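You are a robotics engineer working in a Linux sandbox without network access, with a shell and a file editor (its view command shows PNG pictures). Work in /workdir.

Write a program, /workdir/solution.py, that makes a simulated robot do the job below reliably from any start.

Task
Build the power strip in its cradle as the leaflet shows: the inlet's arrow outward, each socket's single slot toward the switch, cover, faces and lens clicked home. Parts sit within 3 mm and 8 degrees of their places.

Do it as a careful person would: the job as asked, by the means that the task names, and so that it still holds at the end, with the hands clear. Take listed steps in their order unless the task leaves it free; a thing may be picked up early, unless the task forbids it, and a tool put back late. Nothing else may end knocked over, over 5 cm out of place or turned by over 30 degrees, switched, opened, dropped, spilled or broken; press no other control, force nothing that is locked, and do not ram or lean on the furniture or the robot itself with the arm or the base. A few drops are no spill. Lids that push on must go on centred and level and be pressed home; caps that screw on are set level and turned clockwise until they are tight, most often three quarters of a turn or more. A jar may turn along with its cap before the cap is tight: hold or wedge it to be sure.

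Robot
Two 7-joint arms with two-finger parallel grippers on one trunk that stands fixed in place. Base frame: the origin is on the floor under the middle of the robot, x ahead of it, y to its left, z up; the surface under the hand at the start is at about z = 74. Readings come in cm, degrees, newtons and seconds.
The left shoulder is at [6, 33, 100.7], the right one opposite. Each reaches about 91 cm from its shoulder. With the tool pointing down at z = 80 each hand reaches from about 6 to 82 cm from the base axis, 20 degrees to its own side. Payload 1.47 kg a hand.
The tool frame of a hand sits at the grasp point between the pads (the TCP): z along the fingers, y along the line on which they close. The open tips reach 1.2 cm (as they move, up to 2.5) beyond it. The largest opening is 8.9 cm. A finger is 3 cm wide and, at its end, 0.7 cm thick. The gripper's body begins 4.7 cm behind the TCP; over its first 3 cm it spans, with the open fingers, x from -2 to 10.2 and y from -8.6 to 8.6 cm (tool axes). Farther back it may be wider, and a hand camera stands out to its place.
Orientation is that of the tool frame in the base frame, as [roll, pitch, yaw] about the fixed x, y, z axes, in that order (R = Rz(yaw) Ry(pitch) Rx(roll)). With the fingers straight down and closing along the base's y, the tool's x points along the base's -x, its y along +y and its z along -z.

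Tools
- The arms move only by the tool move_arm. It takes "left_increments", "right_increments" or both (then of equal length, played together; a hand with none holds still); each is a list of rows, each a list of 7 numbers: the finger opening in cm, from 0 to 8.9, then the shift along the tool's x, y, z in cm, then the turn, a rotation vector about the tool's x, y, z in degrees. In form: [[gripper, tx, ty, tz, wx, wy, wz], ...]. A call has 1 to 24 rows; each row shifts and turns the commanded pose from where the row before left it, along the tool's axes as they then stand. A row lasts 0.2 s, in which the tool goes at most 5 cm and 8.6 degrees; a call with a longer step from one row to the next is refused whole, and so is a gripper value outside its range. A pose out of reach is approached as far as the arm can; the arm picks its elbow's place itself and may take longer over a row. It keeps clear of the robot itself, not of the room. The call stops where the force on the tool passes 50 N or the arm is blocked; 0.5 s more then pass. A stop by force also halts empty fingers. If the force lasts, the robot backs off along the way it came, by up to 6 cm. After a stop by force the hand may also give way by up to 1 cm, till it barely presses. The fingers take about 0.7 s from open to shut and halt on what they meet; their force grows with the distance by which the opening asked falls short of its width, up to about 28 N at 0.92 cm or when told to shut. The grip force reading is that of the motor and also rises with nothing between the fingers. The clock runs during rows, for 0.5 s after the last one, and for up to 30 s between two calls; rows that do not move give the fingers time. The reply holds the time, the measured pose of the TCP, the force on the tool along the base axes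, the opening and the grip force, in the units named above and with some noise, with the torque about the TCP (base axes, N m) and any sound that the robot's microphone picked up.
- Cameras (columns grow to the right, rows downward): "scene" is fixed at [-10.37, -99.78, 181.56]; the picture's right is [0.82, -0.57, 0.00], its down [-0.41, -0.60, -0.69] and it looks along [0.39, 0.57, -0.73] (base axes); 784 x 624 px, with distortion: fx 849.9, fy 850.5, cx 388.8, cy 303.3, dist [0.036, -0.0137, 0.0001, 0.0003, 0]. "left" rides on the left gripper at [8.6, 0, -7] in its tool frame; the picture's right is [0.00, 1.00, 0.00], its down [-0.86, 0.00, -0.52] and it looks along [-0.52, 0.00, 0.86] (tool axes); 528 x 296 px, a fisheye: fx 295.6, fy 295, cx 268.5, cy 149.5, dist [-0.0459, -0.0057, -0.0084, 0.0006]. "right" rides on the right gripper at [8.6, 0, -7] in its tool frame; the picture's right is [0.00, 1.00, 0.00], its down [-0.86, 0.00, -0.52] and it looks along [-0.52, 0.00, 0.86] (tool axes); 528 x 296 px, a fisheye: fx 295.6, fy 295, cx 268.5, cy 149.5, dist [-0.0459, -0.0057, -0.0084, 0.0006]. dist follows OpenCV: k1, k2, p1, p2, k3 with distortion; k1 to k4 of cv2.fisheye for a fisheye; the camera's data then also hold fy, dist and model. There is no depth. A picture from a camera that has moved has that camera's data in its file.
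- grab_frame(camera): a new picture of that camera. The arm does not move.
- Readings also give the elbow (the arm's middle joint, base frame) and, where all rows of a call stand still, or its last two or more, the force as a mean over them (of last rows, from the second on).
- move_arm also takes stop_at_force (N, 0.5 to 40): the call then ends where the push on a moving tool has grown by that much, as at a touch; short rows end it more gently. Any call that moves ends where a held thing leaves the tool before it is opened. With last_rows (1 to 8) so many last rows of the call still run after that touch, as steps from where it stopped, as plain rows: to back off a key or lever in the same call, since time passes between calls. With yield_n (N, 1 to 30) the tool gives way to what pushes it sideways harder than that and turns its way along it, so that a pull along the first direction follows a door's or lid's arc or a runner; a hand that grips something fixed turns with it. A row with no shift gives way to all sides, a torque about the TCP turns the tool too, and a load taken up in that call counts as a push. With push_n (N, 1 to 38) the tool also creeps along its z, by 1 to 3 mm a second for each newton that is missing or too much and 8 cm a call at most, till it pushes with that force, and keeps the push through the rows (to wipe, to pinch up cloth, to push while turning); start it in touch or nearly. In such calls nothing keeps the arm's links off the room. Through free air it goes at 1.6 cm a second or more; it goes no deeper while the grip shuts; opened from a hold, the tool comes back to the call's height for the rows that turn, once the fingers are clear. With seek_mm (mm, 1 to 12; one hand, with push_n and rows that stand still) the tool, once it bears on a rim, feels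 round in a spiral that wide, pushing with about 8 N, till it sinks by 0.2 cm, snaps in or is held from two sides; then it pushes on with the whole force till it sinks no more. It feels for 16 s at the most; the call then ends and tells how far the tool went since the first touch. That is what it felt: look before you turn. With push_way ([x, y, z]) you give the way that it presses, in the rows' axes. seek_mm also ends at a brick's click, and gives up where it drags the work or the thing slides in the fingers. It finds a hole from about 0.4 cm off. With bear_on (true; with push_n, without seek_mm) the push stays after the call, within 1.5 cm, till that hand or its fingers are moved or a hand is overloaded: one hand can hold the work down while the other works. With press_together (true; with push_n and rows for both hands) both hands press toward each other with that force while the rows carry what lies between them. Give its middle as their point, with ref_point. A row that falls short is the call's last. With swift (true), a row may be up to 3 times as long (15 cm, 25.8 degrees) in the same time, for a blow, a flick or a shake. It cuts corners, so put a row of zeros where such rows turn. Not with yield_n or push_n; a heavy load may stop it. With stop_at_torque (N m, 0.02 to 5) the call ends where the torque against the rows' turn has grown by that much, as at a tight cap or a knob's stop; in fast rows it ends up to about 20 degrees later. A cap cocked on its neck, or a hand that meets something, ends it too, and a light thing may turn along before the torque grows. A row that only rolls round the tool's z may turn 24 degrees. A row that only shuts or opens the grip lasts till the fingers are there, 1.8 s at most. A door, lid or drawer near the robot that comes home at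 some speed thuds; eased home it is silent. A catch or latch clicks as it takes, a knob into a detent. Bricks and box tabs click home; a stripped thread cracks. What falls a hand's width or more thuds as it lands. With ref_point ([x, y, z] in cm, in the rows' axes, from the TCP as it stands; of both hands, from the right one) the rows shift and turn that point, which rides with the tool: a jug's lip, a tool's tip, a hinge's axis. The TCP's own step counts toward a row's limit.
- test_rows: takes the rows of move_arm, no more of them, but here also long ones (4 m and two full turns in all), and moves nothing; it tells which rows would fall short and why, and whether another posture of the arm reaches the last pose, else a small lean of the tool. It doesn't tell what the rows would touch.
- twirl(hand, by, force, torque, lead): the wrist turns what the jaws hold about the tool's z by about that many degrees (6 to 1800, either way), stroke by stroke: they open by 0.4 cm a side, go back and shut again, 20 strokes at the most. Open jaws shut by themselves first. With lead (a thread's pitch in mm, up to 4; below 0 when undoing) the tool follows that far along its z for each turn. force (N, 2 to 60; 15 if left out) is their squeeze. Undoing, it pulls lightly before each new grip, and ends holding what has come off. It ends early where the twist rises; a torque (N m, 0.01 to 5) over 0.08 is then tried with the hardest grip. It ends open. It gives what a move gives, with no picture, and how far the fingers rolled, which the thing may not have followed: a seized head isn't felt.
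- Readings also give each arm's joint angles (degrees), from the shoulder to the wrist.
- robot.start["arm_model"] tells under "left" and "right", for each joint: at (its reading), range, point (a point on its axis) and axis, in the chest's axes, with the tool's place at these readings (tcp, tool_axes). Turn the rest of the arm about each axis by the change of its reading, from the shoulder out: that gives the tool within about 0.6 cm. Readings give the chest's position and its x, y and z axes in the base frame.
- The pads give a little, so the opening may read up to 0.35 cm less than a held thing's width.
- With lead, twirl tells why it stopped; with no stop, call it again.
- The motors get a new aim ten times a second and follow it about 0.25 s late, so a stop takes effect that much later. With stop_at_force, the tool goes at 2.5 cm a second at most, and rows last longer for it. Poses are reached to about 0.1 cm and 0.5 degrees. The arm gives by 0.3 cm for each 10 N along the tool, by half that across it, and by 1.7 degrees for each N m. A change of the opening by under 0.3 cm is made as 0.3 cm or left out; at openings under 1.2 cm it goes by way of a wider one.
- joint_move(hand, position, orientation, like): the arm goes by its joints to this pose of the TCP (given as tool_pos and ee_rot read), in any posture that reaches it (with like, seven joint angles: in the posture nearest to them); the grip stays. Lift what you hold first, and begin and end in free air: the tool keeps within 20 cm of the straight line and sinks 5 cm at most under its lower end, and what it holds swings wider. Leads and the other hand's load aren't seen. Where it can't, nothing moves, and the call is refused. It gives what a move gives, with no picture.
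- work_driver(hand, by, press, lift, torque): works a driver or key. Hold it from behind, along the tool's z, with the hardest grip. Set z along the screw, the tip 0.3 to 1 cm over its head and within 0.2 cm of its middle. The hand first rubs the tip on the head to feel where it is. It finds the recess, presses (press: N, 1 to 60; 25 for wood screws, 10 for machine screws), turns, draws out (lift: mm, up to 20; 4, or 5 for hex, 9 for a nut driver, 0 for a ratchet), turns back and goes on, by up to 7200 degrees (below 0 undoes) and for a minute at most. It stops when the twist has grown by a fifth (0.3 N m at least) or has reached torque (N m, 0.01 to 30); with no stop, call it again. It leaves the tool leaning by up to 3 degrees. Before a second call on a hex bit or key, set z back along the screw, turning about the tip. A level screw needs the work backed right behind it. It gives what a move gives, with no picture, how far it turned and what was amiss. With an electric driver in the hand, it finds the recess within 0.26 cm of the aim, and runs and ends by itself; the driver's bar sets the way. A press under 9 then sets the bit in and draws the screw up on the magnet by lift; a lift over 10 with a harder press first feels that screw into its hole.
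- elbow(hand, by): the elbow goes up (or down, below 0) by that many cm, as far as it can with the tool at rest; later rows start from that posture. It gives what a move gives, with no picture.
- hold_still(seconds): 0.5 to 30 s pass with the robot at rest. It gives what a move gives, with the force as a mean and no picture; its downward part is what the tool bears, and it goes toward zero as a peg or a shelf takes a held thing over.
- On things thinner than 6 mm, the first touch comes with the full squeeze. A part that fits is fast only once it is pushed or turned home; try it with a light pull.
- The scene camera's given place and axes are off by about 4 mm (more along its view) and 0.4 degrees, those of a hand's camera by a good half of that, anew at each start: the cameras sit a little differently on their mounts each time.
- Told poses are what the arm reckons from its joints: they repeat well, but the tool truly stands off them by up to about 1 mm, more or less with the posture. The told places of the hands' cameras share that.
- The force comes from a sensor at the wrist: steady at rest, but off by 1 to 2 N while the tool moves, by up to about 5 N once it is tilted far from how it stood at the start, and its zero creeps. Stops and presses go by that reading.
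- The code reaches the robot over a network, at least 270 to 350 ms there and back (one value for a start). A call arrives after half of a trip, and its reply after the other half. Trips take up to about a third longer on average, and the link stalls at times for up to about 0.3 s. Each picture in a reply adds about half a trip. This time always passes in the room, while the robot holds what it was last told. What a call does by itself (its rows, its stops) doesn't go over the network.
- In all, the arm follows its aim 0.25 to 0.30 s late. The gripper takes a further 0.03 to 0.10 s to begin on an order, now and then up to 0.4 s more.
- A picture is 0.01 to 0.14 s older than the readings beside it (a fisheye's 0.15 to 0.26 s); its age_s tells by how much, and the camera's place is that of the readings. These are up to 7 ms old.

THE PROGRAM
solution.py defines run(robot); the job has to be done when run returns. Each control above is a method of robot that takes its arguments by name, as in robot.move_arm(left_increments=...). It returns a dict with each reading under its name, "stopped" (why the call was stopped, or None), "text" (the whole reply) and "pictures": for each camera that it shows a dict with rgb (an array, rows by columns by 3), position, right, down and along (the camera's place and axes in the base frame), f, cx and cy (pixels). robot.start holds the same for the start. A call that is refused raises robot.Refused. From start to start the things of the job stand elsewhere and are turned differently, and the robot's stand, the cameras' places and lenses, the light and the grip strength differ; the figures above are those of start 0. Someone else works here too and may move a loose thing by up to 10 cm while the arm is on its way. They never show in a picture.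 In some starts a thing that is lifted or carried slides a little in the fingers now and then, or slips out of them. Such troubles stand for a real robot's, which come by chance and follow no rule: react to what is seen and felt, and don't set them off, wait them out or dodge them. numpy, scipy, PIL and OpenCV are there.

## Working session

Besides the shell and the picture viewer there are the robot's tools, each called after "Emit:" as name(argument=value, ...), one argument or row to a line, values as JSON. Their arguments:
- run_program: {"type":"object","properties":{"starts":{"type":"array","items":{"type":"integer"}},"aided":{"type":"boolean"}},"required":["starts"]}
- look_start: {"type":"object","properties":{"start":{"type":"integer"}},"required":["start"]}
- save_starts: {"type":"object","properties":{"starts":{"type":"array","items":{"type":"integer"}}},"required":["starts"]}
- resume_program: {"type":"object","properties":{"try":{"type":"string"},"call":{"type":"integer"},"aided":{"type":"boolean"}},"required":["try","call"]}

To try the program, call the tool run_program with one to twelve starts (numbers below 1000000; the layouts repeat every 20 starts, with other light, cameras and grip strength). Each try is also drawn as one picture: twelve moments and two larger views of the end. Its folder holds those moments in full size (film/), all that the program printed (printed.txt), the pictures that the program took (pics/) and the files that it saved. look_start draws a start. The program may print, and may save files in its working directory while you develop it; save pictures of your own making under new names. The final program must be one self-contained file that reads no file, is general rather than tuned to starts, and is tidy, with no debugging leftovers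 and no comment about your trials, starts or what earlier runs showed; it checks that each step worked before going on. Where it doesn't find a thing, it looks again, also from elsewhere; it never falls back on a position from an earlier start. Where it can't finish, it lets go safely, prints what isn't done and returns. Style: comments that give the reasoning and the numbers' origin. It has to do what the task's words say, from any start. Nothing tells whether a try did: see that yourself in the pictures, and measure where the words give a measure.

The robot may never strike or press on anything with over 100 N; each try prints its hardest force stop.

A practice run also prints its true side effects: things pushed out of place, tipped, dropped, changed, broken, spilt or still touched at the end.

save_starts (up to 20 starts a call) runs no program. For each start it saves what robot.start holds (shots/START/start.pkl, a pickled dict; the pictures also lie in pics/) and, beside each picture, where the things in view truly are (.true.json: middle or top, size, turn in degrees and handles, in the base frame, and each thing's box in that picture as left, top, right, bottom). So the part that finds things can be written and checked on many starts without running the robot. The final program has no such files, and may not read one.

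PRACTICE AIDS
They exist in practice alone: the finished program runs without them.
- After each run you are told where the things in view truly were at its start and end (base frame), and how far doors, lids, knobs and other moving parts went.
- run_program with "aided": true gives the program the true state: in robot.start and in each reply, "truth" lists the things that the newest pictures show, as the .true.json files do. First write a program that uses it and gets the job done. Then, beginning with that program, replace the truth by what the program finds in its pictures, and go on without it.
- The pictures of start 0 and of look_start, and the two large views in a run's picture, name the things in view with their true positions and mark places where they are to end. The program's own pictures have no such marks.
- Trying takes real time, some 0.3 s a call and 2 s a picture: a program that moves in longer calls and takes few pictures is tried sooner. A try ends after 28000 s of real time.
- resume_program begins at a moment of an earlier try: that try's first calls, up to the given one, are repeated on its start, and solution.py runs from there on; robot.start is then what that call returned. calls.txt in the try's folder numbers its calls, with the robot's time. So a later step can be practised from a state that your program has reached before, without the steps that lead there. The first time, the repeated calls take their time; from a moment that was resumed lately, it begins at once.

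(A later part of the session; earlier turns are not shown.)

View /tmp/m0.png

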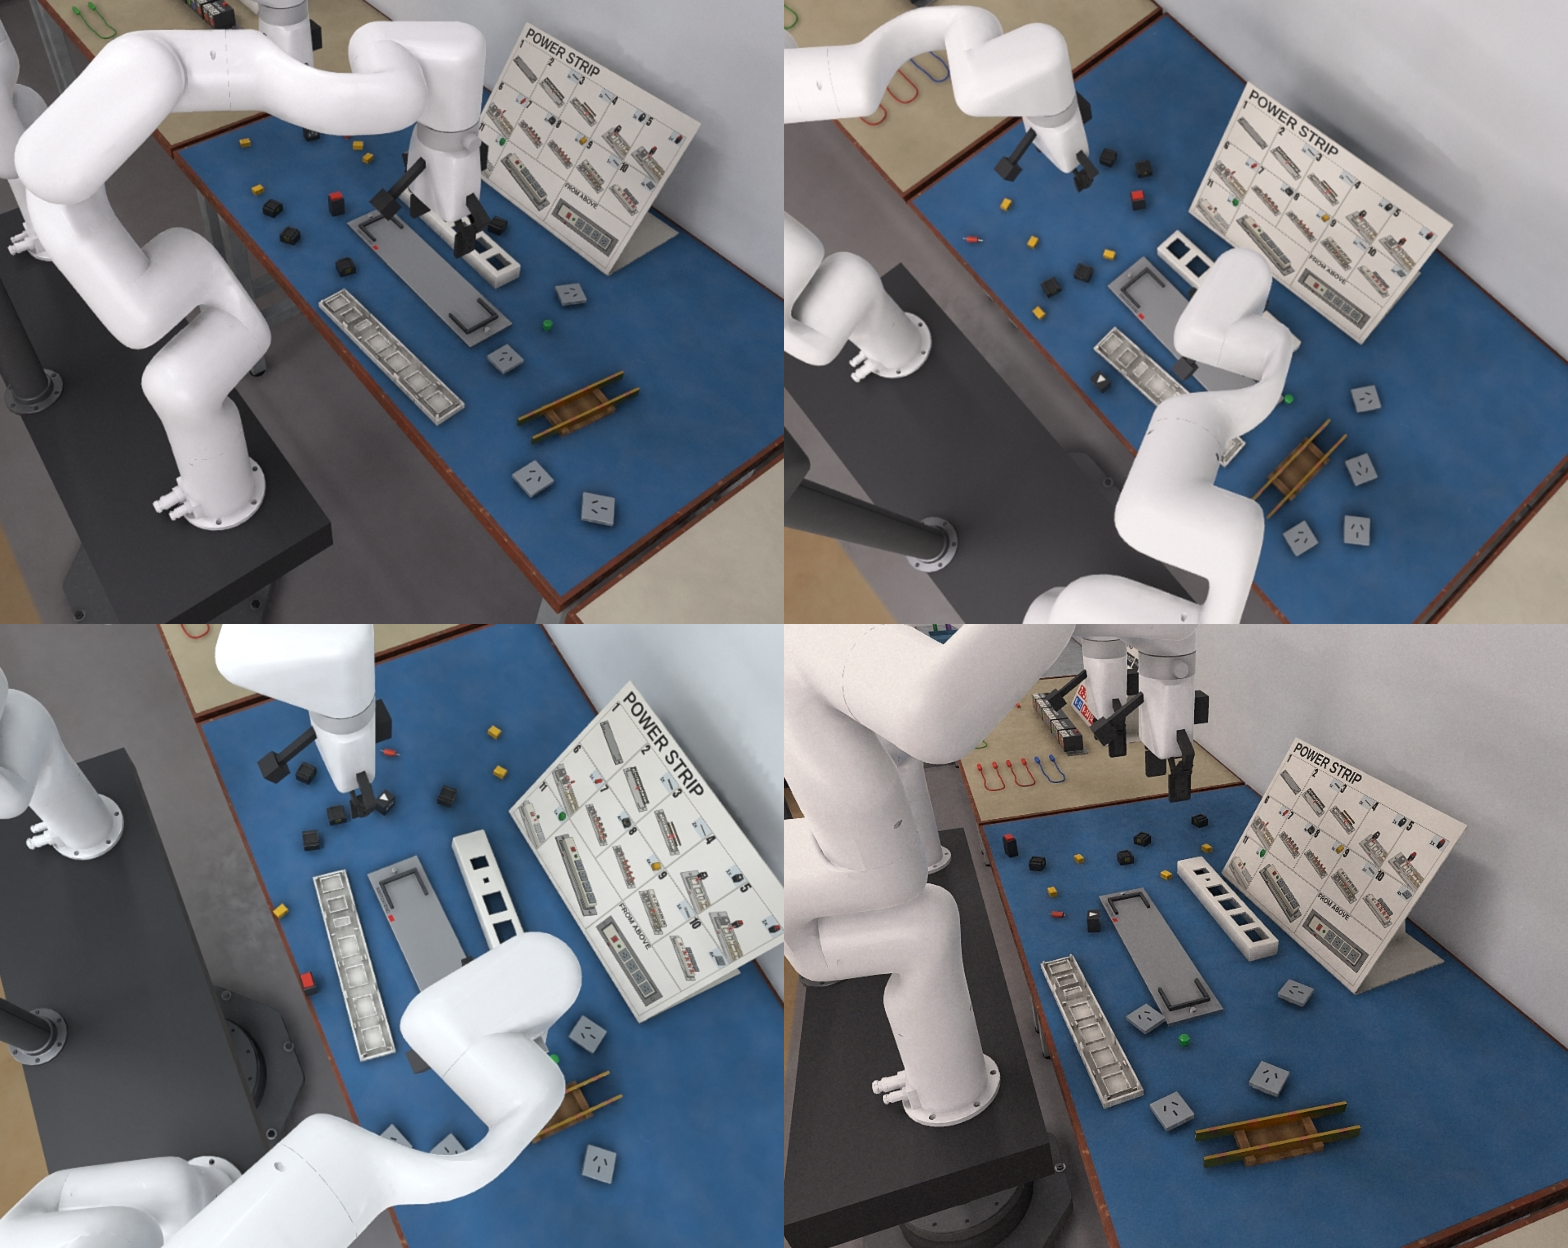

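View /tmp/m1.png

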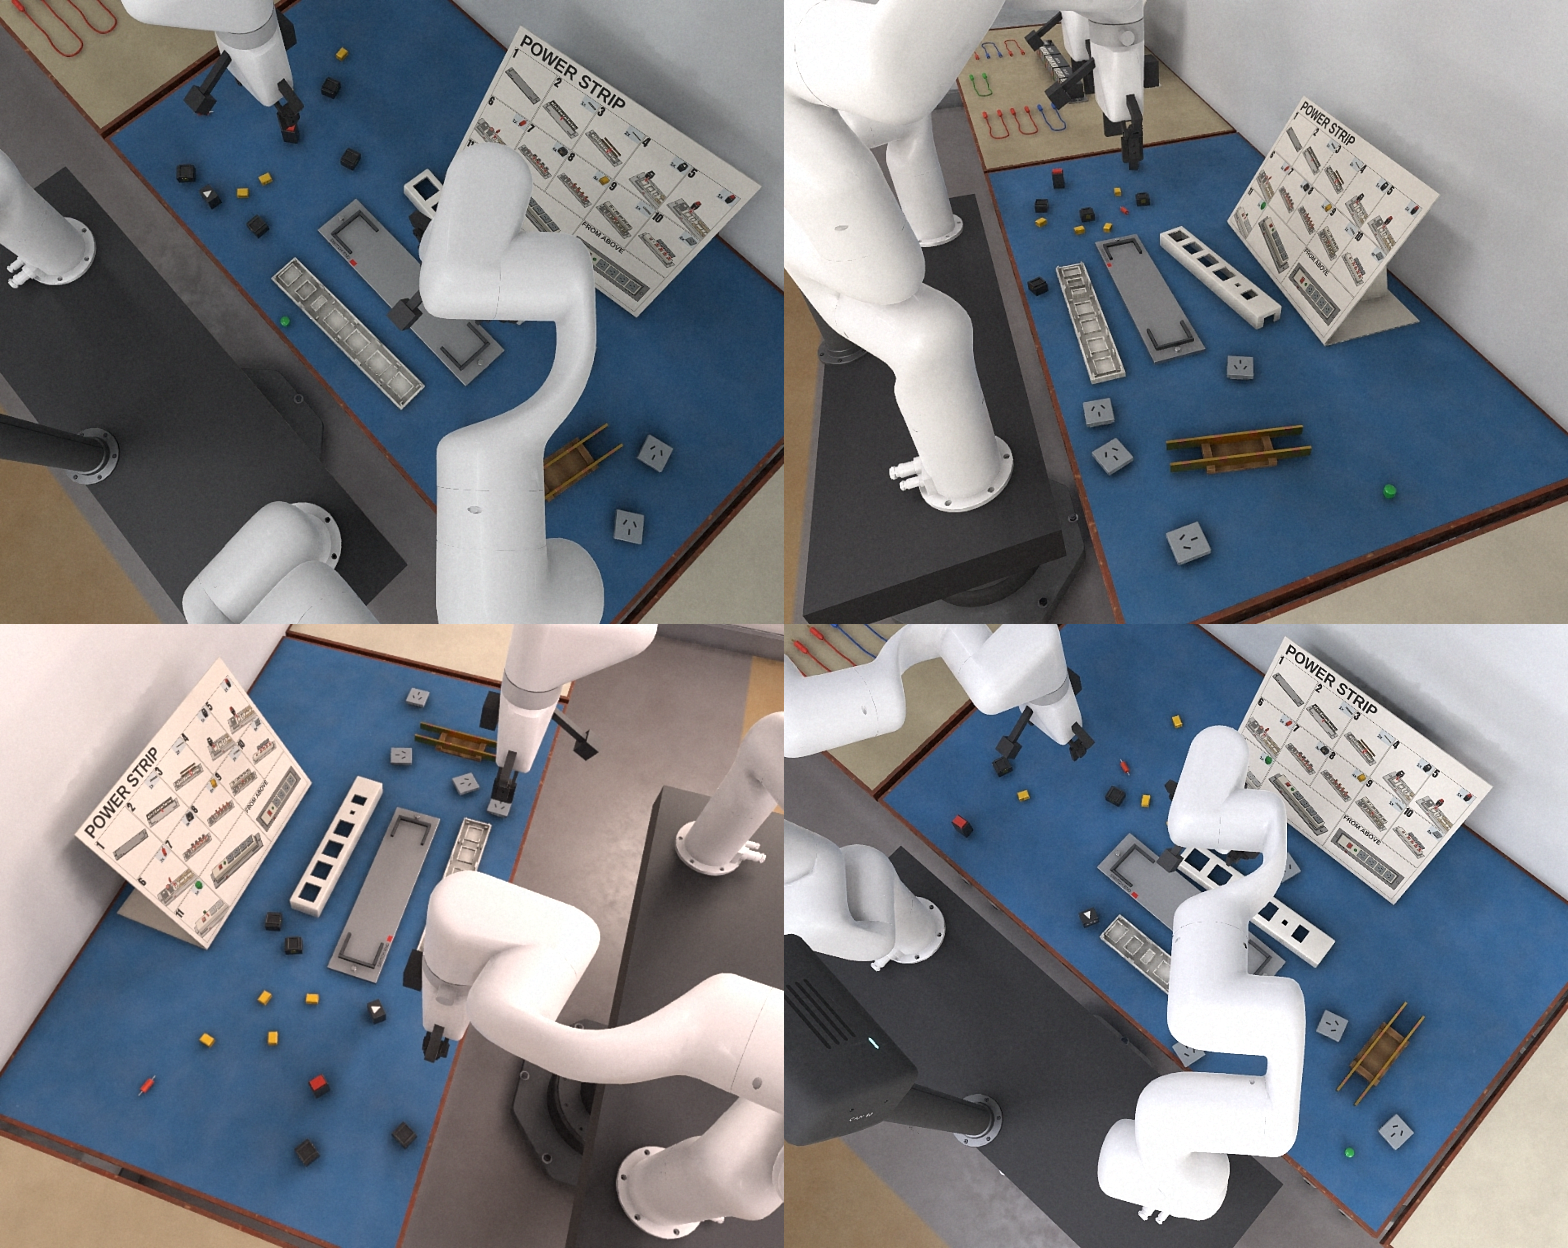

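```bash
cd /workdir; python3 -c "
import json,pickle,numpy as np
R={}
for s in range(20):
    d=json.load(open(f'shots/{s}/pics/000_scene.true.json'))
    st=pickle.load(open(f'shots/{s}/start.pkl','rb'))
    T=d['things']
    f=lambda n:[(t['centre'][:2],t['yaw']) for t in T if t['name']==n]
    print(s,'z',T[0]['foot_top_z'][0],'shell',f('lower shell'),'cover',f('strip cover'),'rail',f('contact rail')[0],st['left_tool_pos'],st['right_tool_pos'],st['chest position'],st['left_ee_rot'],st['right_ee_rot'])
    for t in T: R.setdefault(t['name'],[]).append(t['centre'])
for k,v in R.items(): print(k,np.min(v,0),np.max(v,0))
"
```

```text
0 z 74.0 shell [([40.3, -25.5], -87.0)] cover [([67.7, -8.0], -91.0)] rail ([58.4, -50.0], -7.0) [45.31, 9.62, 102.75] [43.65, -33.71, 106.52] [-0.01, -0.02, 100.7] [180.0, 0.0, -180.0] [179.9, 0.0, 180.0]
1 z 74.0 shell [([36.4, -7.9], -85.0)] cover [([57.1, -1.5], 92.0)] rail ([44.1, -31.0], 2.0) [44.21, 24.75, 105.79] [44.43, -12.94, 97.99] [-0.02, -0.01, 100.69] [180.0, 0.0, 180.0] [180.0, 0.0, -180.0]
2 z 74.0 shell [([39.1, -7.8], -98.0)] cover [([63.8, -10.9], -96.0)] rail ([58.1, -39.6], 0.0) [45.71, 6.94, 102.96] [48.3, -31.49, 101.23] [0.0, 0.01, 100.69] [-179.9, -0.1, 179.9] [180.0, 0.0, 180.0]
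3 z 74.0 shell [([26.0, -27.6], -87.0)] cover [([58.2, -6.5], -89.0)] rail ([43.1, -54.0], -8.0) [43.81, 15.06, 101.55] [43.88, -14.65, 105.42] [0.0, -0.01, 100.72] [180.0, 0.0, -179.9] [180.0, 0.0, 179.9]
4 z 74.0 shell [([33.7, -12.0], -88.0)] cover [([60.3, -15.2], 86.0)] rail ([44.7, -50.5], -10.0) [44.03, 14.21, 103.96] [43.11, -24.99, 108.74] [-0.0, -0.0, 100.7] [-180.0, 0.0, 180.0] [179.9, 0.0, 179.9]
5 z 74.0 shell [([29.8, -7.1], -92.0)] cover [([56.1, -4.3], 103.0)] rail ([42.9, -41.6], -12.0) [42.1, 31.74, 102.79] [38.83, -4.71, 105.82] [0.01, 0.03, 100.69] [-180.0, 0.0, 180.0] [179.9, 0.0, 180.0]
6 z 74.0 shell [([49.8, -8.0], -90.0)] cover [([73.9, -9.5], 88.0)] rail ([58.8, -41.0], 0.0) [42.92, 27.35, 101.32] [44.94, -11.05, 105.06] [0.0, -0.01, 100.69] [180.0, 0.0, 179.9] [180.0, 0.0, 180.0]
7 z 74.0 shell [([30.6, -9.9], -89.0)] cover [([50.8, -11.0], 94.0)] rail ([44.2, -43.2], 1.0) [45.01, 28.75, 98.79] [46.15, -2.77, 103.41] [-0.02, 0.02, 100.7] [180.0, 0.0, 180.0] [180.0, 0.0, 180.0]
8 z 74.0 shell [([29.0, -9.6], -92.0)] cover [([54.0, -11.9], -93.0)] rail ([35.2, -46.6], -1.0) [44.15, 13.92, 99.59] [40.35, -22.71, 105.95] [-0.01, 0.0, 100.71] [180.0, 0.0, -180.0] [180.0, 0.0, 179.9]
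9 z 74.0 shell [([36.5, -21.0], -92.0)] cover [([59.8, -15.9], -92.0)] rail ([48.8, -55.6], -7.0) [38.98, 4.46, 108.76] [40.9, -32.26, 108.71] [-0.01, -0.01, 100.7] [180.0, 0.0, -179.9] [-180.0, 0.0, 179.9]
10 z 74.0 shell [([41.6, -4.6], 95.0)] cover [([62.4, 2.0], -93.0)] rail ([47.9, -43.4], -28.0) [37.29, 27.38, 108.67] [38.66, -6.53, 107.07] [-0.0, 0.03, 100.69] [-180.0, 0.0, -180.0] [-180.0, 0.0, 179.9]
11 z 74.0 shell [([37.0, -0.3], 84.0)] cover [([63.5, -4.5], -91.0)] rail ([56.2, -41.0], 2.0) [44.54, 26.45, 101.28] [37.34, -11.64, 108.14] [0.01, 0.0, 100.69] [-180.0, 0.1, 180.0] [180.0, 0.0, 179.9]
12 z 74.0 shell [([38.0, -1.9], -99.0)] cover [([66.1, -7.3], -74.0)] rail ([62.5, -41.3], -23.0) [44.84, 29.06, 104.12] [43.85, -14.7, 101.76] [0.02, 0.02, 100.69] [-180.0, 0.0, -180.0] [-180.0, 0.0, -180.0]
13 z 74.0 shell [([31.7, -17.5], -91.0)] cover [([61.2, -21.0], 75.0)] rail ([49.6, -52.9], -8.0) [38.34, 7.96, 107.17] [44.21, -22.49, 101.63] [-0.02, -0.01, 100.7] [-180.0, 0.0, 180.0] [-180.0, -0.1, 179.9]
14 z 74.0 shell [([32.2, -6.2], -80.0)] cover [([58.5, -17.0], 89.0)] rail ([56.3, -51.0], 11.0) [43.53, 15.68, 107.31] [39.56, -24.01, 105.53] [0.01, -0.0, 100.7] [-180.0, 0.0, 180.0] [180.0, 0.0, 179.9]
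15 z 74.0 shell [([27.8, -3.8], 70.0)] cover [([57.6, -1.6], -105.0)] rail ([40.2, -41.8], 1.0) [42.86, 31.9, 105.77] [45.74, -7.01, 103.98] [-0.01, 0.01, 100.71] [-179.8, 0.1, -179.9] [-180.0, 0.0, -180.0]
16 z 74.0 shell [([40.7, -20.8], -87.0)] cover [([61.0, -19.8], -93.0)] rail ([52.9, -46.0], -4.0) [43.94, 14.59, 105.92] [41.73, -20.01, 102.37] [-0.0, 0.01, 100.69] [-180.0, 0.0, -180.0] [180.0, 0.0, -180.0]
17 z 74.0 shell [([33.5, -15.1], 100.0)] cover [([59.6, -14.4], -84.0)] rail ([54.6, -55.6], 35.0) [44.05, 14.1, 101.62] [41.97, -19.52, 104.51] [-0.0, 0.0, 100.7] [180.0, 0.0, 179.9] [180.0, 0.1, 179.9]
18 z 74.0 shell [([37.3, -2.4], -92.0)] cover [([57.9, 0.0], -85.0)] rail ([41.5, -42.7], 5.0) [54.96, 31.59, 102.11] [44.7, -12.04, 105.85] [-0.01, -0.0, 100.7] [-180.0, 0.0, -179.9] [-180.0, 0.0, 179.9]
19 z 74.0 shell [([37.2, -20.2], 100.0)] cover [([62.8, -12.9], -91.0)] rail ([55.7, -53.4], -6.0) [43.59, 15.54, 103.06] [43.19, -16.59, 103.97] [-0.0, 0.01, 100.7] [180.0, 0.0, 180.0] [-180.0, 0.0, -180.0]
lower shell [ 26.  -27.6  74.9] [49.8 -0.3 74.9]
contact rail [ 35.2 -59.3  75.2] [ 62.5 -31.   75.2]
mains inlet [ 28.9 -26.9  75.5] [70.6 46.2 75.5]
rocker switch [ 24.5 -10.3  76.2] [74.2 44.8 76.2]
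sleeved resistor [25.3  2.5 74.5] [85.9 44.4 74.5]
contact block [ 23.1 -11.7  75. ] [84.  50.8 75. ]
safety shutter [28.3 -5.5 74.6] [81.1 47.2 74.6]
strip cover [ 50.8 -21.   75.5] [73.9  2.  75.5]
socket face [ 30.6 -60.4  74.7] [ 74.  -13.9  74.7]
```

```bash
mkdir -p /workdir/dev; cd /workdir; cat > dev/geo.py <<'EOF'
import numpy as np, cv2, pickle, json
def ray(p,uv):
    uv=np.asarray(uv,float).reshape(-1,1,2)
    K=np.array([[p['f'],0,p['cx']],[0,p['fy'],p['cy']],[0,0,1]])
    d=np.array(p['dist'],float)
    if p['model']=='fisheye': n=cv2.fisheye.undistortPoints(uv,K,d).reshape(-1,2)
    else: n=cv2.undistortPoints(uv,K,d).reshape(-1,2)
    return n[:,:1]*np.array(p['right'])+n[:,1:]*np.array(p['down'])+np.array(p['along'])
def hit(p,uv,z):
    r=ray(p,uv); o=np.array(p['position'])
    return o+r*((z-o[2])/r[:,2:])
def proj(p,P):
    P=np.asarray(P,float); sh=P.shape[:-1]
    q=(P.reshape(-1,3)-np.array(p['position']))@np.array([p['right'],p['down'],p['along']]).T
    d=p['dist']
    if p['model']=='fisheye':
        r=np.hypot(q[:,0],q[:,1])+1e-12; th=np.arctan2(r,q[:,2]); t2=th*th
        s=th*(1+t2*(d[0]+t2*(d[1]+t2*(d[2]+t2*d[3]))))/r
        x,y=q[:,0]*s,q[:,1]*s
    else:
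        a,b=q[:,0]/q[:,2],q[:,1]/q[:,2]; r2=a*a+b*b
        s=1+r2*(d[0]+r2*(d[1]+r2*d[4]))
        x=a*s+2*d[2]*a*b+d[3]*(r2+2*a*a); y=b*s+d[2]*(r2+2*b*b)+2*d[3]*a*b
    return np.stack([x*p['f']+p['cx'],y*p['fy']+p['cy']],-1).reshape(sh+(2,))
EOF
python3 -c "
import sys; sys.path.insert(0,'dev')
from geo import *
st=pickle.load(open('shots/0/start.pkl','rb')); p=st['pictures']['scene']
print(hit(p,[(612,274),(480,175),(680,233)],74))
for z in (95,100,105): print(hit(p,[(700,122),(528,22)],z))
print(hit(p,[(348,222),(388,205),(512,324),(473,346)],74.4))
"
```

```text
[[ 84.31693383 -32.52561082  74.        ]
 [ 82.66988494   3.24522005  74.        ]
 [102.6217109  -31.79188406  74.        ]]
[[105.23672275 -27.02501485  95.        ]
 [103.5367504   16.5281714   95.        ]]
[[ 98.55888525 -31.22759024 100.        ]
 [ 96.95710909   9.80981584 100.        ]]
[[ 91.88104775 -35.43016563 105.        ]
 [ 90.37746778   3.09146028 105.        ]]
[[ 52.58267932   5.84813349  74.4       ]
 [ 61.70407601   5.66566881  74.4       ]
 [ 61.44132149 -31.93747027  74.4       ]
 [ 52.94581038 -32.05756374  74.4       ]]
```

```bash
cd /workdir; cat > dev/xlib.py <<'EOF'
import numpy as np, cv2, pickle
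from scipy.spatial.transform import Rotation as Rot
def Rz(a): return Rot.from_euler('z',a,degrees=True).as_matrix()
def Ry(a): return Rot.from_euler('y',a,degrees=True).as_matrix()
def Rx(a): return Rot.from_euler('x',a,degrees=True).as_matrix()
DOWN=np.diag([-1.,1,-1])
class X:
    def __init__(s,robot):
        s.r=robot; s.last=robot.start; s.g={h:8.9 for h in('left','right')}; s.n=0; s.log=[]
    def pose(s,h):
        return np.array(s.last[h+'_tool_pos'],float),Rot.from_euler('xyz',s.last[h+'_ee_rot'],degrees=True).as_matrix()
    def go(s,h,p,R,g=None,step=4.5,**kw):
        p0,R0=s.pose(h); p=np.array(p,float)
        if g is not None: s.g[h]=g
        rv=Rot.from_matrix(R0.T@R).as_rotvec(degrees=True)
        n=int(max(1,np.ceil(np.linalg.norm(p-p0)/step),np.ceil(np.linalg.norm(rv)/8)))
        rows=[];Rc=R0
        for i in range(n):
            rows.append([s.g[h]]+list(map(float,Rc.T@(p-p0)/n))+list(map(float,rv/n)))
            Rc=Rc@Rot.from_rotvec(rv/n,degrees=True).as_matrix()
        for k in range(0,n,24):
            s.last=s.r.move_arm(**{h+'_increments':rows[k:k+24]},**kw)
            if s.last['stopped']: print('STOP',s.last['stopped']); break
        p1,R1=s.pose(h)
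        print(h,'t',s.last['time_s'],'err',np.round(p1-p,2),np.round(Rot.from_matrix(R1@R.T).as_rotvec(degrees=True),2),'F',s.last[h+'_wrist_force'],'w',s.last[h+'_gripper_width'],s.last[h+'_grip_force'],'J',s.last[h+'_joint angles'],list(s.last.get('pictures',{})))
        return s.last
    def shot(s,c,name=None):
        r=s.r.grab_frame(camera=c); p=dict(r['pictures'][c]); p['name']=name
        if c!='scene': p['tool']=s.pose(c)
        s.log.append(p); return p
    def save(s): pickle.dump(s.log,open('log.pkl','wb'))
EOF
cat > dev/e1.py <<'EOF'
def run(robot):
    x=X(robot)
    x.go('left',[40,35,105],DOWN)
    print(x.last['text']); print(list(x.last))
    R=Ry(-42)@DOWN
    n=np.array([np.cos(np.radians(17)),0,-np.sin(np.radians(17))])
    up=np.array([np.sin(np.radians(17)),0,np.cos(np.radians(17))])
    for v,dist,ys in ((15,28,(-14,)),(23,16,(-4,-11,-18,-26)),(15,16,(-26,-18,-11,-4)),(8,16,(-4,-11,-18,-26))):
        for y in ys:
            c=np.array([83.5,y,74])+up*v-n*dist
            x.go('right',c-R@np.array([8.6,0,-7]),R)
            x.shot('right')
    r=robot.grab_frame(camera='right'); print(r['text']); print(list(r))
    x.save()
EOF
cat dev/xlib.py dev/e1.py > solution.py
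```

```text
(no output)
```

Emit:
run_program(
  starts=[0],
)

```text
start 0: the program ran to its end; ended at 28 s after 28 calls; force stops 0; side effects: none; picture: runs/002_start0/film.png
truly, at the start (base frame, cm): lower shell middle [40.3, -25.5, 74.9], turned -87.0 degrees; contact rail middle [58.4, -50.0, 75.2], turned -7.0 degrees; contact rail middle [57.9, -53.8, 75.2], turned -7.0 degrees; mains inlet middle [61.4, 33.9, 75.5], turned 78.0 degrees; rocker switch middle [52.7, 10.0, 76.2], turned -101.0 degrees; sleeved resistor middle [67.9, 30.0, 74.5], turned 147.0 degrees; contact block middle [42.5, 17.1, 75.0], turned 23.0 degrees; safety shutter middle [48.5, 39.6, 74.6], turned -105.0 degrees; contact block middle [45.3, -4.8, 75.0], turned 168.0 degrees; safety shutter middle [67.7, 25.3, 74.6], turned 52.0 degrees; contact block middle [75.3, -11.7, 75.0], turned 23.0 degrees; safety shutter middle [43.1, 24.2, 74.6], turned 93.0 degrees; contact block middle [41.3, 8.3, 75.0], turned -60.0 degrees; safety shutter middle [66.9, 20.4, 74.6], turned -70.0 degrees; strip cover middle [67.7, -8.0, 75.5], turned -91.0 degrees; socket face middle [74.0, -33.1, 74.7], turned -24.0 degrees
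truly, at the end (base frame, cm): lower shell middle [40.3, -25.5, 74.9], turned -87.0 degrees; contact rail middle [58.4, -50.0, 75.2], turned -7.0 degrees; contact rail middle [57.9, -53.8, 75.2], turned -7.0 degrees; mains inlet middle [61.4, 33.9, 75.5], turned 78.0 degrees; rocker switch middle [52.7, 10.0, 76.2], turned -101.0 degrees; contact block middle [42.5, 17.1, 75.0], turned 23.0 degrees; safety shutter middle [48.5, 39.6, 74.6], turned -105.0 degrees; contact block middle [45.3, -4.8, 75.0], turned 168.0 degrees; safety shutter middle [67.7, 25.3, 74.6], turned 52.0 degrees; contact block middle [75.3, -11.7, 75.0], turned 23.0 degrees; safety shutter middle [43.1, 24.2, 74.6], turned 93.0 degrees; contact block middle [41.3, 8.3, 75.0], turned -60.0 degrees; safety shutter middle [66.9, 20.4, 74.6], turned -70.0 degrees; strip cover middle [67.7, -8.0, 75.5], turned -91.0 degrees; socket face middle [74.0, -33.1, 74.7], turned -24.0 degrees; socket face middle [55.1, -37.9, 74.7], turned 1.0 degrees
.8, 86.0, 154.4]
right_elbow: [4.1, -18.5, 126.61]
left joints allow a turn about the tool's z of: [0.0, -360.0]
chest position: [-0.01, -0.02, 100.7]
chest axes: [[1.0, 0.0, 0.0], [0.0, 1.0, 0.0], [0.0, 0.0, 1.0]]
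['stopped', 'text', 'time_s', 'left_tool_pos', 'left_ee_rot', 'left_wrist_force', 'left_wrist_torque', 'left_gripper_width', 'left_grip_force', 'left_joint angles', 'left_elbow', 'right_tool_pos', 'right_ee_rot', 'right_wrist_force', 'right_wrist_torque', 'right_gripper_width', 'right_grip_force', 'right_joint angles', 'right_elbow', "left joints allow a turn about the tool's z of", 'chest position', 'chest axes', 'pictures']
right t 5.3 err [ 0.03 -0.03  0.02] [-0.15  0.3  -0.03] F [-0.4, 0.8, 0.2] w 8.88 0.1 J [-104.8, -46.1, 111.7, 101.7, 59.3, 25.4, 162.6] []
right t 7.8 err [-3.66 -2.58 -0.99] [ 0.15 -0.2   0.43] F [-0.7, 0.3, 0.6] w 8.88 0.0 J [-123.6, -81.2, 81.4, 59.0, 90.1, 59.8, 175.4] []
right t 9.6 err [-1.01  1.07 -0.29] [ 0.22 -0.2   0.4 ] F [-0.2, 0.2, 1.1] w 8.88 0.0 J [-131.6, -79.9, 82.5, 51.1, 90.1, 60.1, 175.3] []
right t 11.5 err [-0.02  0.05  0.  ] [-0.22 -0.   -0.  ] F [-0.8, 0.9, 0.7] w 8.88 0.1 J [-134.2, -77.9, 85.0, 57.2, 92.0, 59.7, 165.5] []
right t 13.2 err [-0.05  0.11 -0.01] [ 0.22 -0.3   0.2 ] F [-0.6, 1.0, 0.1] w 8.88 0.0 J [-136.7, -75.4, 87.9, 63.8, 94.9, 59.3, 154.6] []
right t 14.9 err [-0.05 -0.13  0.07] [-0.07  0.1  -0.07] F [-0.9, 0.8, 0.5] w 8.88 0.1 J [-129.1, -78.9, 92.5, 76.9, 99.8, 53.1, 147.1] []
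right t 16.7 err [ 0.08 -0.04 -0.08] [-0.15  0.3  -0.23] F [-0.5, 0.3, 0.4] w 8.88 0.1 J [-125.5, -80.9, 91.6, 71.5, 94.9, 51.7, 158.5] []
right t 18.5 err [-0.03  0.06 -0.08] [ 0.15 -0.2   0.03] F [-0.3, 0.4, 0.5] w 8.88 0.0 J [-123.9, -82.8, 90.5, 64.9, 91.1, 51.0, 168.5] []
right t 20.2 err [-0.01 -3.04  0.02] [ 0.07 -0.2   0.07] F [-0.6, 0.9, 0.6] w 8.88 0.1 J [-124.7, -83.9, 89.4, 58.6, 88.2, 51.6, 175.5] []
right t 21.9 err [ 1.12 -1.69  3.86] [ 0.15 -0.2   0.03] F [-0.9, 1.1, 0.5] w 8.88 0.0 J [-122.0, -86.1, 90.7, 61.2, 89.2, 49.1, 175.7] []
right t 23.6 err [-0.   -0.05  0.02] [-0.3  -0.1   0.13] F [-0.8, 0.8, 0.9] w 8.88 0.0 J [-118.6, -86.4, 95.4, 73.1, 95.5, 44.8, 163.8] []
right t 25.5 err [ 0.06 -0.1   0.03] [ 0.3  -0.    0.07] F [-0.7, 0.7, 0.8] w 8.88 0.1 J [-120.7, -83.1, 97.8, 79.5, 100.4, 44.9, 152.1] []
right t 27.2 err [-0.01  0.05 -0.04] [-0.22  0.3  -0.  ] F [-0.8, 0.8, 0.5] w 8.88 0.2 J [-125.1, -81.3, 98.4, 83.7, 105.0, 47.1, 141.3] []
taken
['stopped', 'text', 'taken', 'pictures']
```

```bash
cd /workdir; ls runs/002_start0 runs/002_start0/pics | head -50; head -40 runs/002_start0/printed.txt; head runs/002_start0/calls.txt; python3 -c "
import pickle,cv2,numpy as np,sys
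sys.path.insert(0,'dev')
from geo import *
L=pickle.load(open('runs/002_start0/log.pkl','rb'))
im=[cv2.rotate(p['rgb'],cv2.ROTATE_180) for p in L]
cv2.imwrite('/tmp/a.png',np.vstack([np.hstack(im[1+k*3:4+k*3]) for k in range(4)])[...,::-1])
"
```

```text
runs/002_start0:
calls.txt
film
film.png
log.pkl
pics
printed.txt
solution.py

runs/002_start0/pics:
000_left.json
000_left.png
000_right.json
000_right.png
000_scene.json
000_scene.png
004_right.json
004_right.png
006_right.json
006_right.png
008_right.json
008_right.png
011_right.json
011_right.png
013_right.json
013_right.png
015_right.json
015_right.png
018_right.json
018_right.png
020_right.json
020_right.png
022_right.json
022_right.png
025_right.json
025_right.png
027_right.json
027_right.png
029_right.json
029_right.png
032_right.json
032_right.png
033_right.json
033_right.png
left t 2.7 err [ 0.01 -0.03  0.03] [0. 0. 0.] F [0.0, -0.2, -0.1] w 8.88 0.0 J [18.0, -28.5, -16.8, 128.8, -8.1, 78.7, -175.3] []
time_s: 2.7
left_tool_pos: [40.01, 34.97, 105.03]
left_ee_rot: [180.0, 0.0, -180.0]
left_wrist_force: [0.0, -0.2, -0.1]
left_wrist_torque: [0.02, 0.0, -0.01]
left_gripper_width: 8.88
left_grip_force: 0.0
left_joint angles: [18.0, -28.5, -16.8, 128.8, -8.1, 78.7, -175.3]
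left_elbow: [-2.6, 37.39, 128.8]
right_tool_pos: [43.65, -33.71, 106.53]
right_ee_rot: [179.9, 0.0, 180.0]
right_wrist_force: [0.1, 0.1, 0.1]
right_wrist_torque: [-0.02, 0.02, 0.0]
right_gripper_width: 8.88
right_grip_force: 0.0
right_joint angles: [-66.7, -35.2, 48.8, 119.4, 25.8, 86.0, 154.4]
right_elbow: [4.1, -18.5, 126.61]
left joints allow a turn about the tool's z of: [0.0, -360.0]
chest position: [-0.01, -0.02, 100.7]
chest axes: [[1.0, 0.0, 0.0], [0.0, 1.0, 0.0], [0.0, 0.0, 1.0]]
['stopped', 'text', 'time_s', 'left_tool_pos', 'left_ee_rot', 'left_wrist_force', 'left_wrist_torque', 'left_gripper_width', 'left_grip_force', 'left_joint angles', 'left_elbow', 'right_tool_pos', 'right_ee_rot', 'right_wrist_force', 'right_wrist_torque', 'right_gripper_width', 'right_grip_force', 'right_joint angles', 'right_elbow', "left joints allow a turn about the tool's z of", 'chest position', 'chest axes', 'pictures']
right t 5.3 err [ 0.03 -0.03  0.02] [-0.15  0.3  -0.03] F [-0.4, 0.8, 0.2] w 8.88 0.1 J [-104.8, -46.1, 111.7, 101.7, 59.3, 25.4, 162.6] []
right t 7.8 err [-3.66 -2.58 -0.99] [ 0.15 -0.2   0.43] F [-0.7, 0.3, 0.6] w 8.88 0.0 J [-123.6, -81.2, 81.4, 59.0, 90.1, 59.8, 175.4] []
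right t 9.6 err [-1.01  1.07 -0.29] [ 0.22 -0.2   0.4 ] F [-0.2, 0.2, 1.1] w 8.88 0.0 J [-131.6, -79.9, 82.5, 51.1, 90.1, 60.1, 175.3] []
right t 11.5 err [-0.02  0.05  0.  ] [-0.22 -0.   -0.  ] F [-0.8, 0.9, 0.7] w 8.88 0.1 J [-134.2, -77.9, 85.0, 57.2, 92.0, 59.7, 165.5] []
right t 13.2 err [-0.05  0.11 -0.01] [ 0.22 -0.3   0.2 ] F [-0.6, 1.0, 0.1] w 8.88 0.0 J [-136.7, -75.4, 87.9, 63.8, 94.9, 59.3, 154.6] []
right t 14.9 err [-0.05 -0.13  0.07] [-0.07  0.1  -0.07] F [-0.9, 0.8, 0.5] w 8.88 0.1 J [-129.1, -78.9, 92.5, 76.9, 99.8, 53.1, 147.1] []
right t 16.7 err [ 0.08 -0.04 -0.08] [-0.15  0.3  -0.23] F [-0.5, 0.3, 0.4] w 8.88 0.1 J [-125.5, -80.9, 91.6, 71.5, 94.9, 51.7, 158.5] []
right t 18.5 err [-0.03  0.06 -0.08] [ 0.15 -0.2   0.03] F [-0.3, 0.4, 0.5] w 8.88 0.0 J [-123.9, -82.8, 90.5, 64.9, 91.1, 51.0, 168.5] []
right t 20.2 err [-0.01 -3.04  0.02] [ 0.07 -0.2   0.07] F [-0.6, 0.9, 0.6] w 8.88 0.1 J [-124.7, -83.9, 89.4, 58.6, 88.2, 51.6, 175.5] []
right t 21.9 err [ 1.12 -1.69  3.86] [ 0.15 -0.2   0.03] F [-0.9, 1.1, 0.5] w 8.88 0.0 J [-122.0, -86.1, 90.7, 61.2, 89.2, 49.1, 175.7] []
right t 23.6 err [-0.   -0.05  0.02] [-0.3  -0.1   0.13] F [-0.8, 0.8, 0.9] w 8.88 0.0 J [-118.6, -86.4, 95.4, 73.1, 95.5, 44.8, 163.8] []
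right t 25.5 err [ 0.06 -0.1   0.03] [ 0.3  -0.    0.07] F [-0.7, 0.7, 0.8] w 8.88 0.1 J [-120.7, -83.1, 97.8, 79.5, 100.4, 44.9, 152.1] []
right t 27.2 err [-0.01  0.05 -0.04] [-0.22  0.3  -0.  ] F [-0.8, 0.8, 0.5] w 8.88 0.2 J [-125.1, -81.3, 98.4, 83.7, 105.0, 47.1, 141.3] []
taken
['stopped', 'text', 'taken', 'pictures']
1 2.7 s move_arm
2 5.3 s move_arm
3 5.6 s grab_frame
4 7.8 s move_arm
5 8.2 s grab_frame
6 9.6 s move_arm
7 9.9 s grab_frame
8 11.5 s move_arm
9 11.8 s grab_frame
10 13.2 s move_arm
```

View /tmp/a.png

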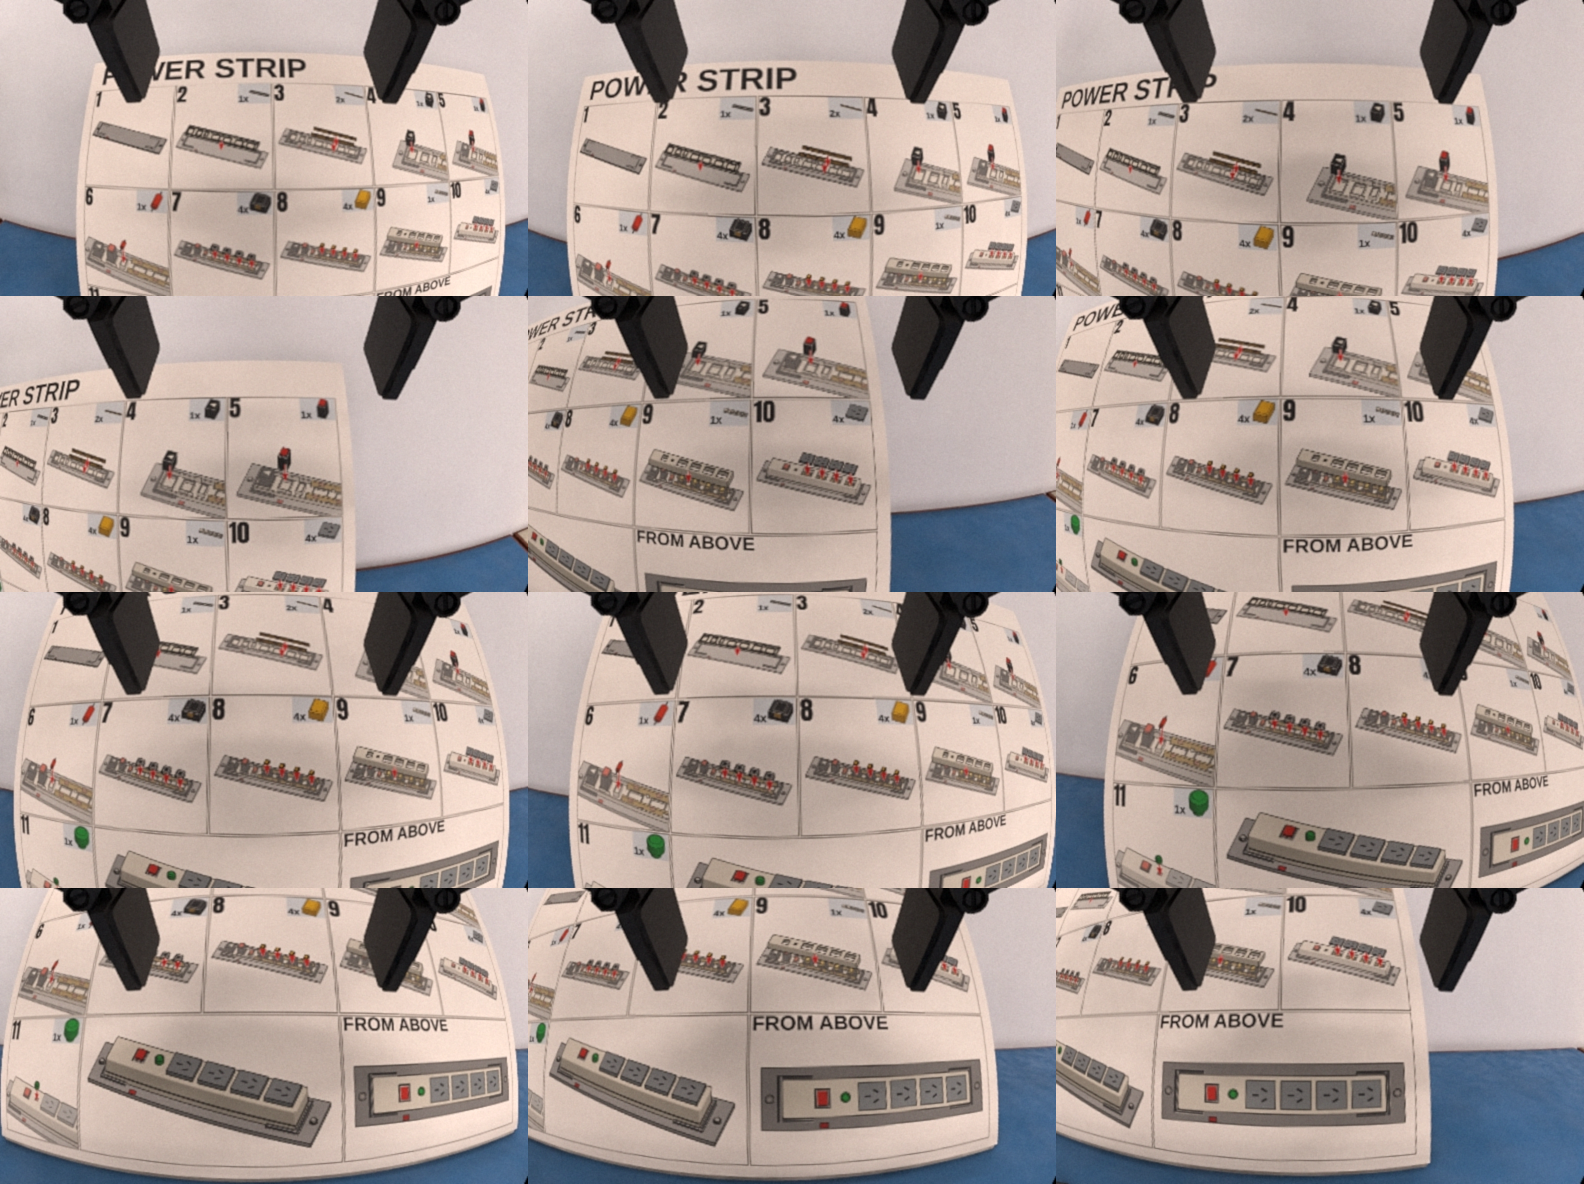

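```bash
cd /workdir; python3 -c "
import pickle,cv2,numpy as np,sys
L=pickle.load(open('runs/002_start0/log.pkl','rb'))
im=[cv2.rotate(p['rgb'],cv2.ROTATE_180) for p in L]
def c(i,x,y,w=130,h=80,s=4): return cv2.resize(im[i][y:y+h,x:x+w],None,fx=s,fy=s,interpolation=cv2.INTER_CUBIC)
rows=[[c(2,110,120),c(2,225,120),c(3,230,140)],[c(4,220,140),c(9,40,130),c(9,165,90)],[c(6,135,130),c(6,220,130),c(5,220,130)]]
a=np.vstack([np.hstack(r) for r in rows])
b=cv2.resize(im[12][160:250,95:355],None,fx=6,fy=6,interpolation=cv2.INTER_CUBIC)
cv2.imwrite('/tmp/a.png',np.vstack([a,b])[...,::-1])
"
```

```text
(no output)
```

View /tmp/a.png

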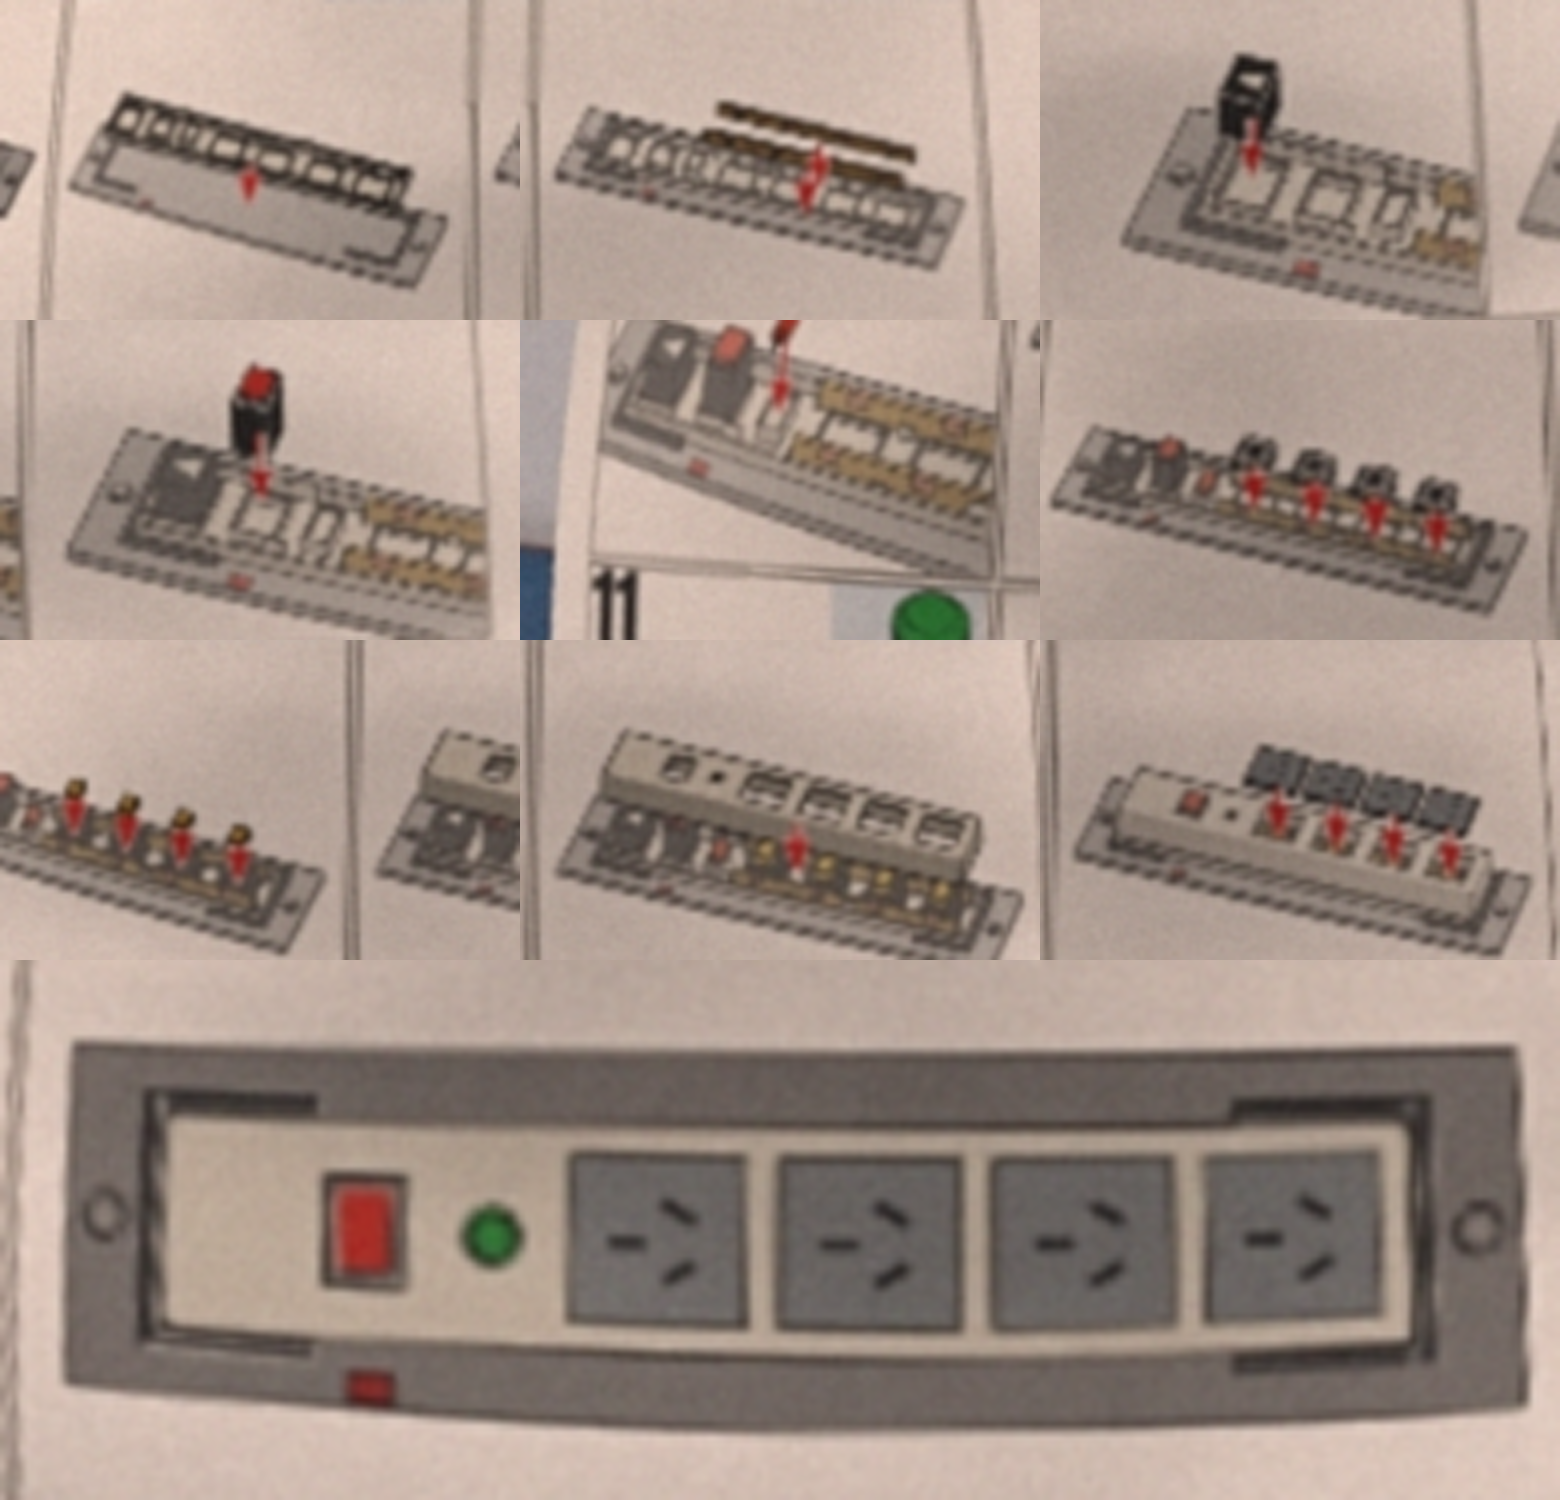

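```bash
cd /workdir; cat > dev/e2.py <<'EOF'
def run(robot):
    x=X(robot)
    def view(h,name,P,yaw,dist=15,pitch=0):
        R=Rz(yaw)@Ry(pitch)@DOWN
        al=R@np.array([-0.518,0,0.855])
        c=np.array(P)-al*dist
        p=c-R@np.array([8.6,0,-7])
        p0,R0=x.pose(h)
        if np.linalg.norm(p-p0)>9: 
            x.go(h,[p0[0],p0[1],max(p0[2],84)],R0); x.go(h,[p[0],p[1],max(p[2],84)],R)
        x.go(h,p,R); x.shot(h,name)
    x.go('left',[45,30,100],Rz(-30)@DOWN)
    x.go('right',[45,-33,95],Rz(0)@DOWN)
    for y in (-37,-29,-21,-13): view('right','shell',[40.3-(y+25.5)*0.052,y,75],0,15,31)
    for y in (-13,-21,-29,-37): view('right','shell',[40.3-(y+25.5)*0.052,y,75],0,13,0)
    view('right','shell',[39.7,-13,75],90,13,0)
    view('right','shell',[40.7,-37,75],90,13,0)
    for y in (-29,2): view('right','cradle',[57,y,74.5],0,15,31)
    for y in (2,-29): view('right','cradle',[57,y,74.5],0,13,0)
    for y in (-19,-8,3): view('right','cover',[67.7,y,77],0,15,31)
    view('right','cover',[67.7,4,77],0,13,0)
    view('right','face',[55.1,-37.9,75],0,15,31)
    view('right','face',[55.1,-37.9,75],0,13,-25)
    view('right','lens',[65.5,-35.5,75],0,14,-25)
    view('right','rail',[58.2,-52,75.5],83,18,31)
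    view('right','rail',[58.2,-52,75.5],83,14,-20)
    view('right','rail',[58.2,-52,75.5],-7,14,0)
    x.go('right',[45,-40,100],DOWN)
    for n,P,a in (('inlet',[61.4,33.9,76],-12),('switch',[52.7,10,77],-11),('res',[67.9,30,74.5],-33),('block',[42.5,17.1,75.5],-67),('shutter',[48.5,39.6,75],-15)):
        view('left',n,P,a,16,31)
        view('left',n,P,a,14,-15)
        view('left',n,P,a-90,14,-15)
    x.save()
EOF
cat dev/xlib.py dev/e2.py > solution.py
```

```text
(no output)
```

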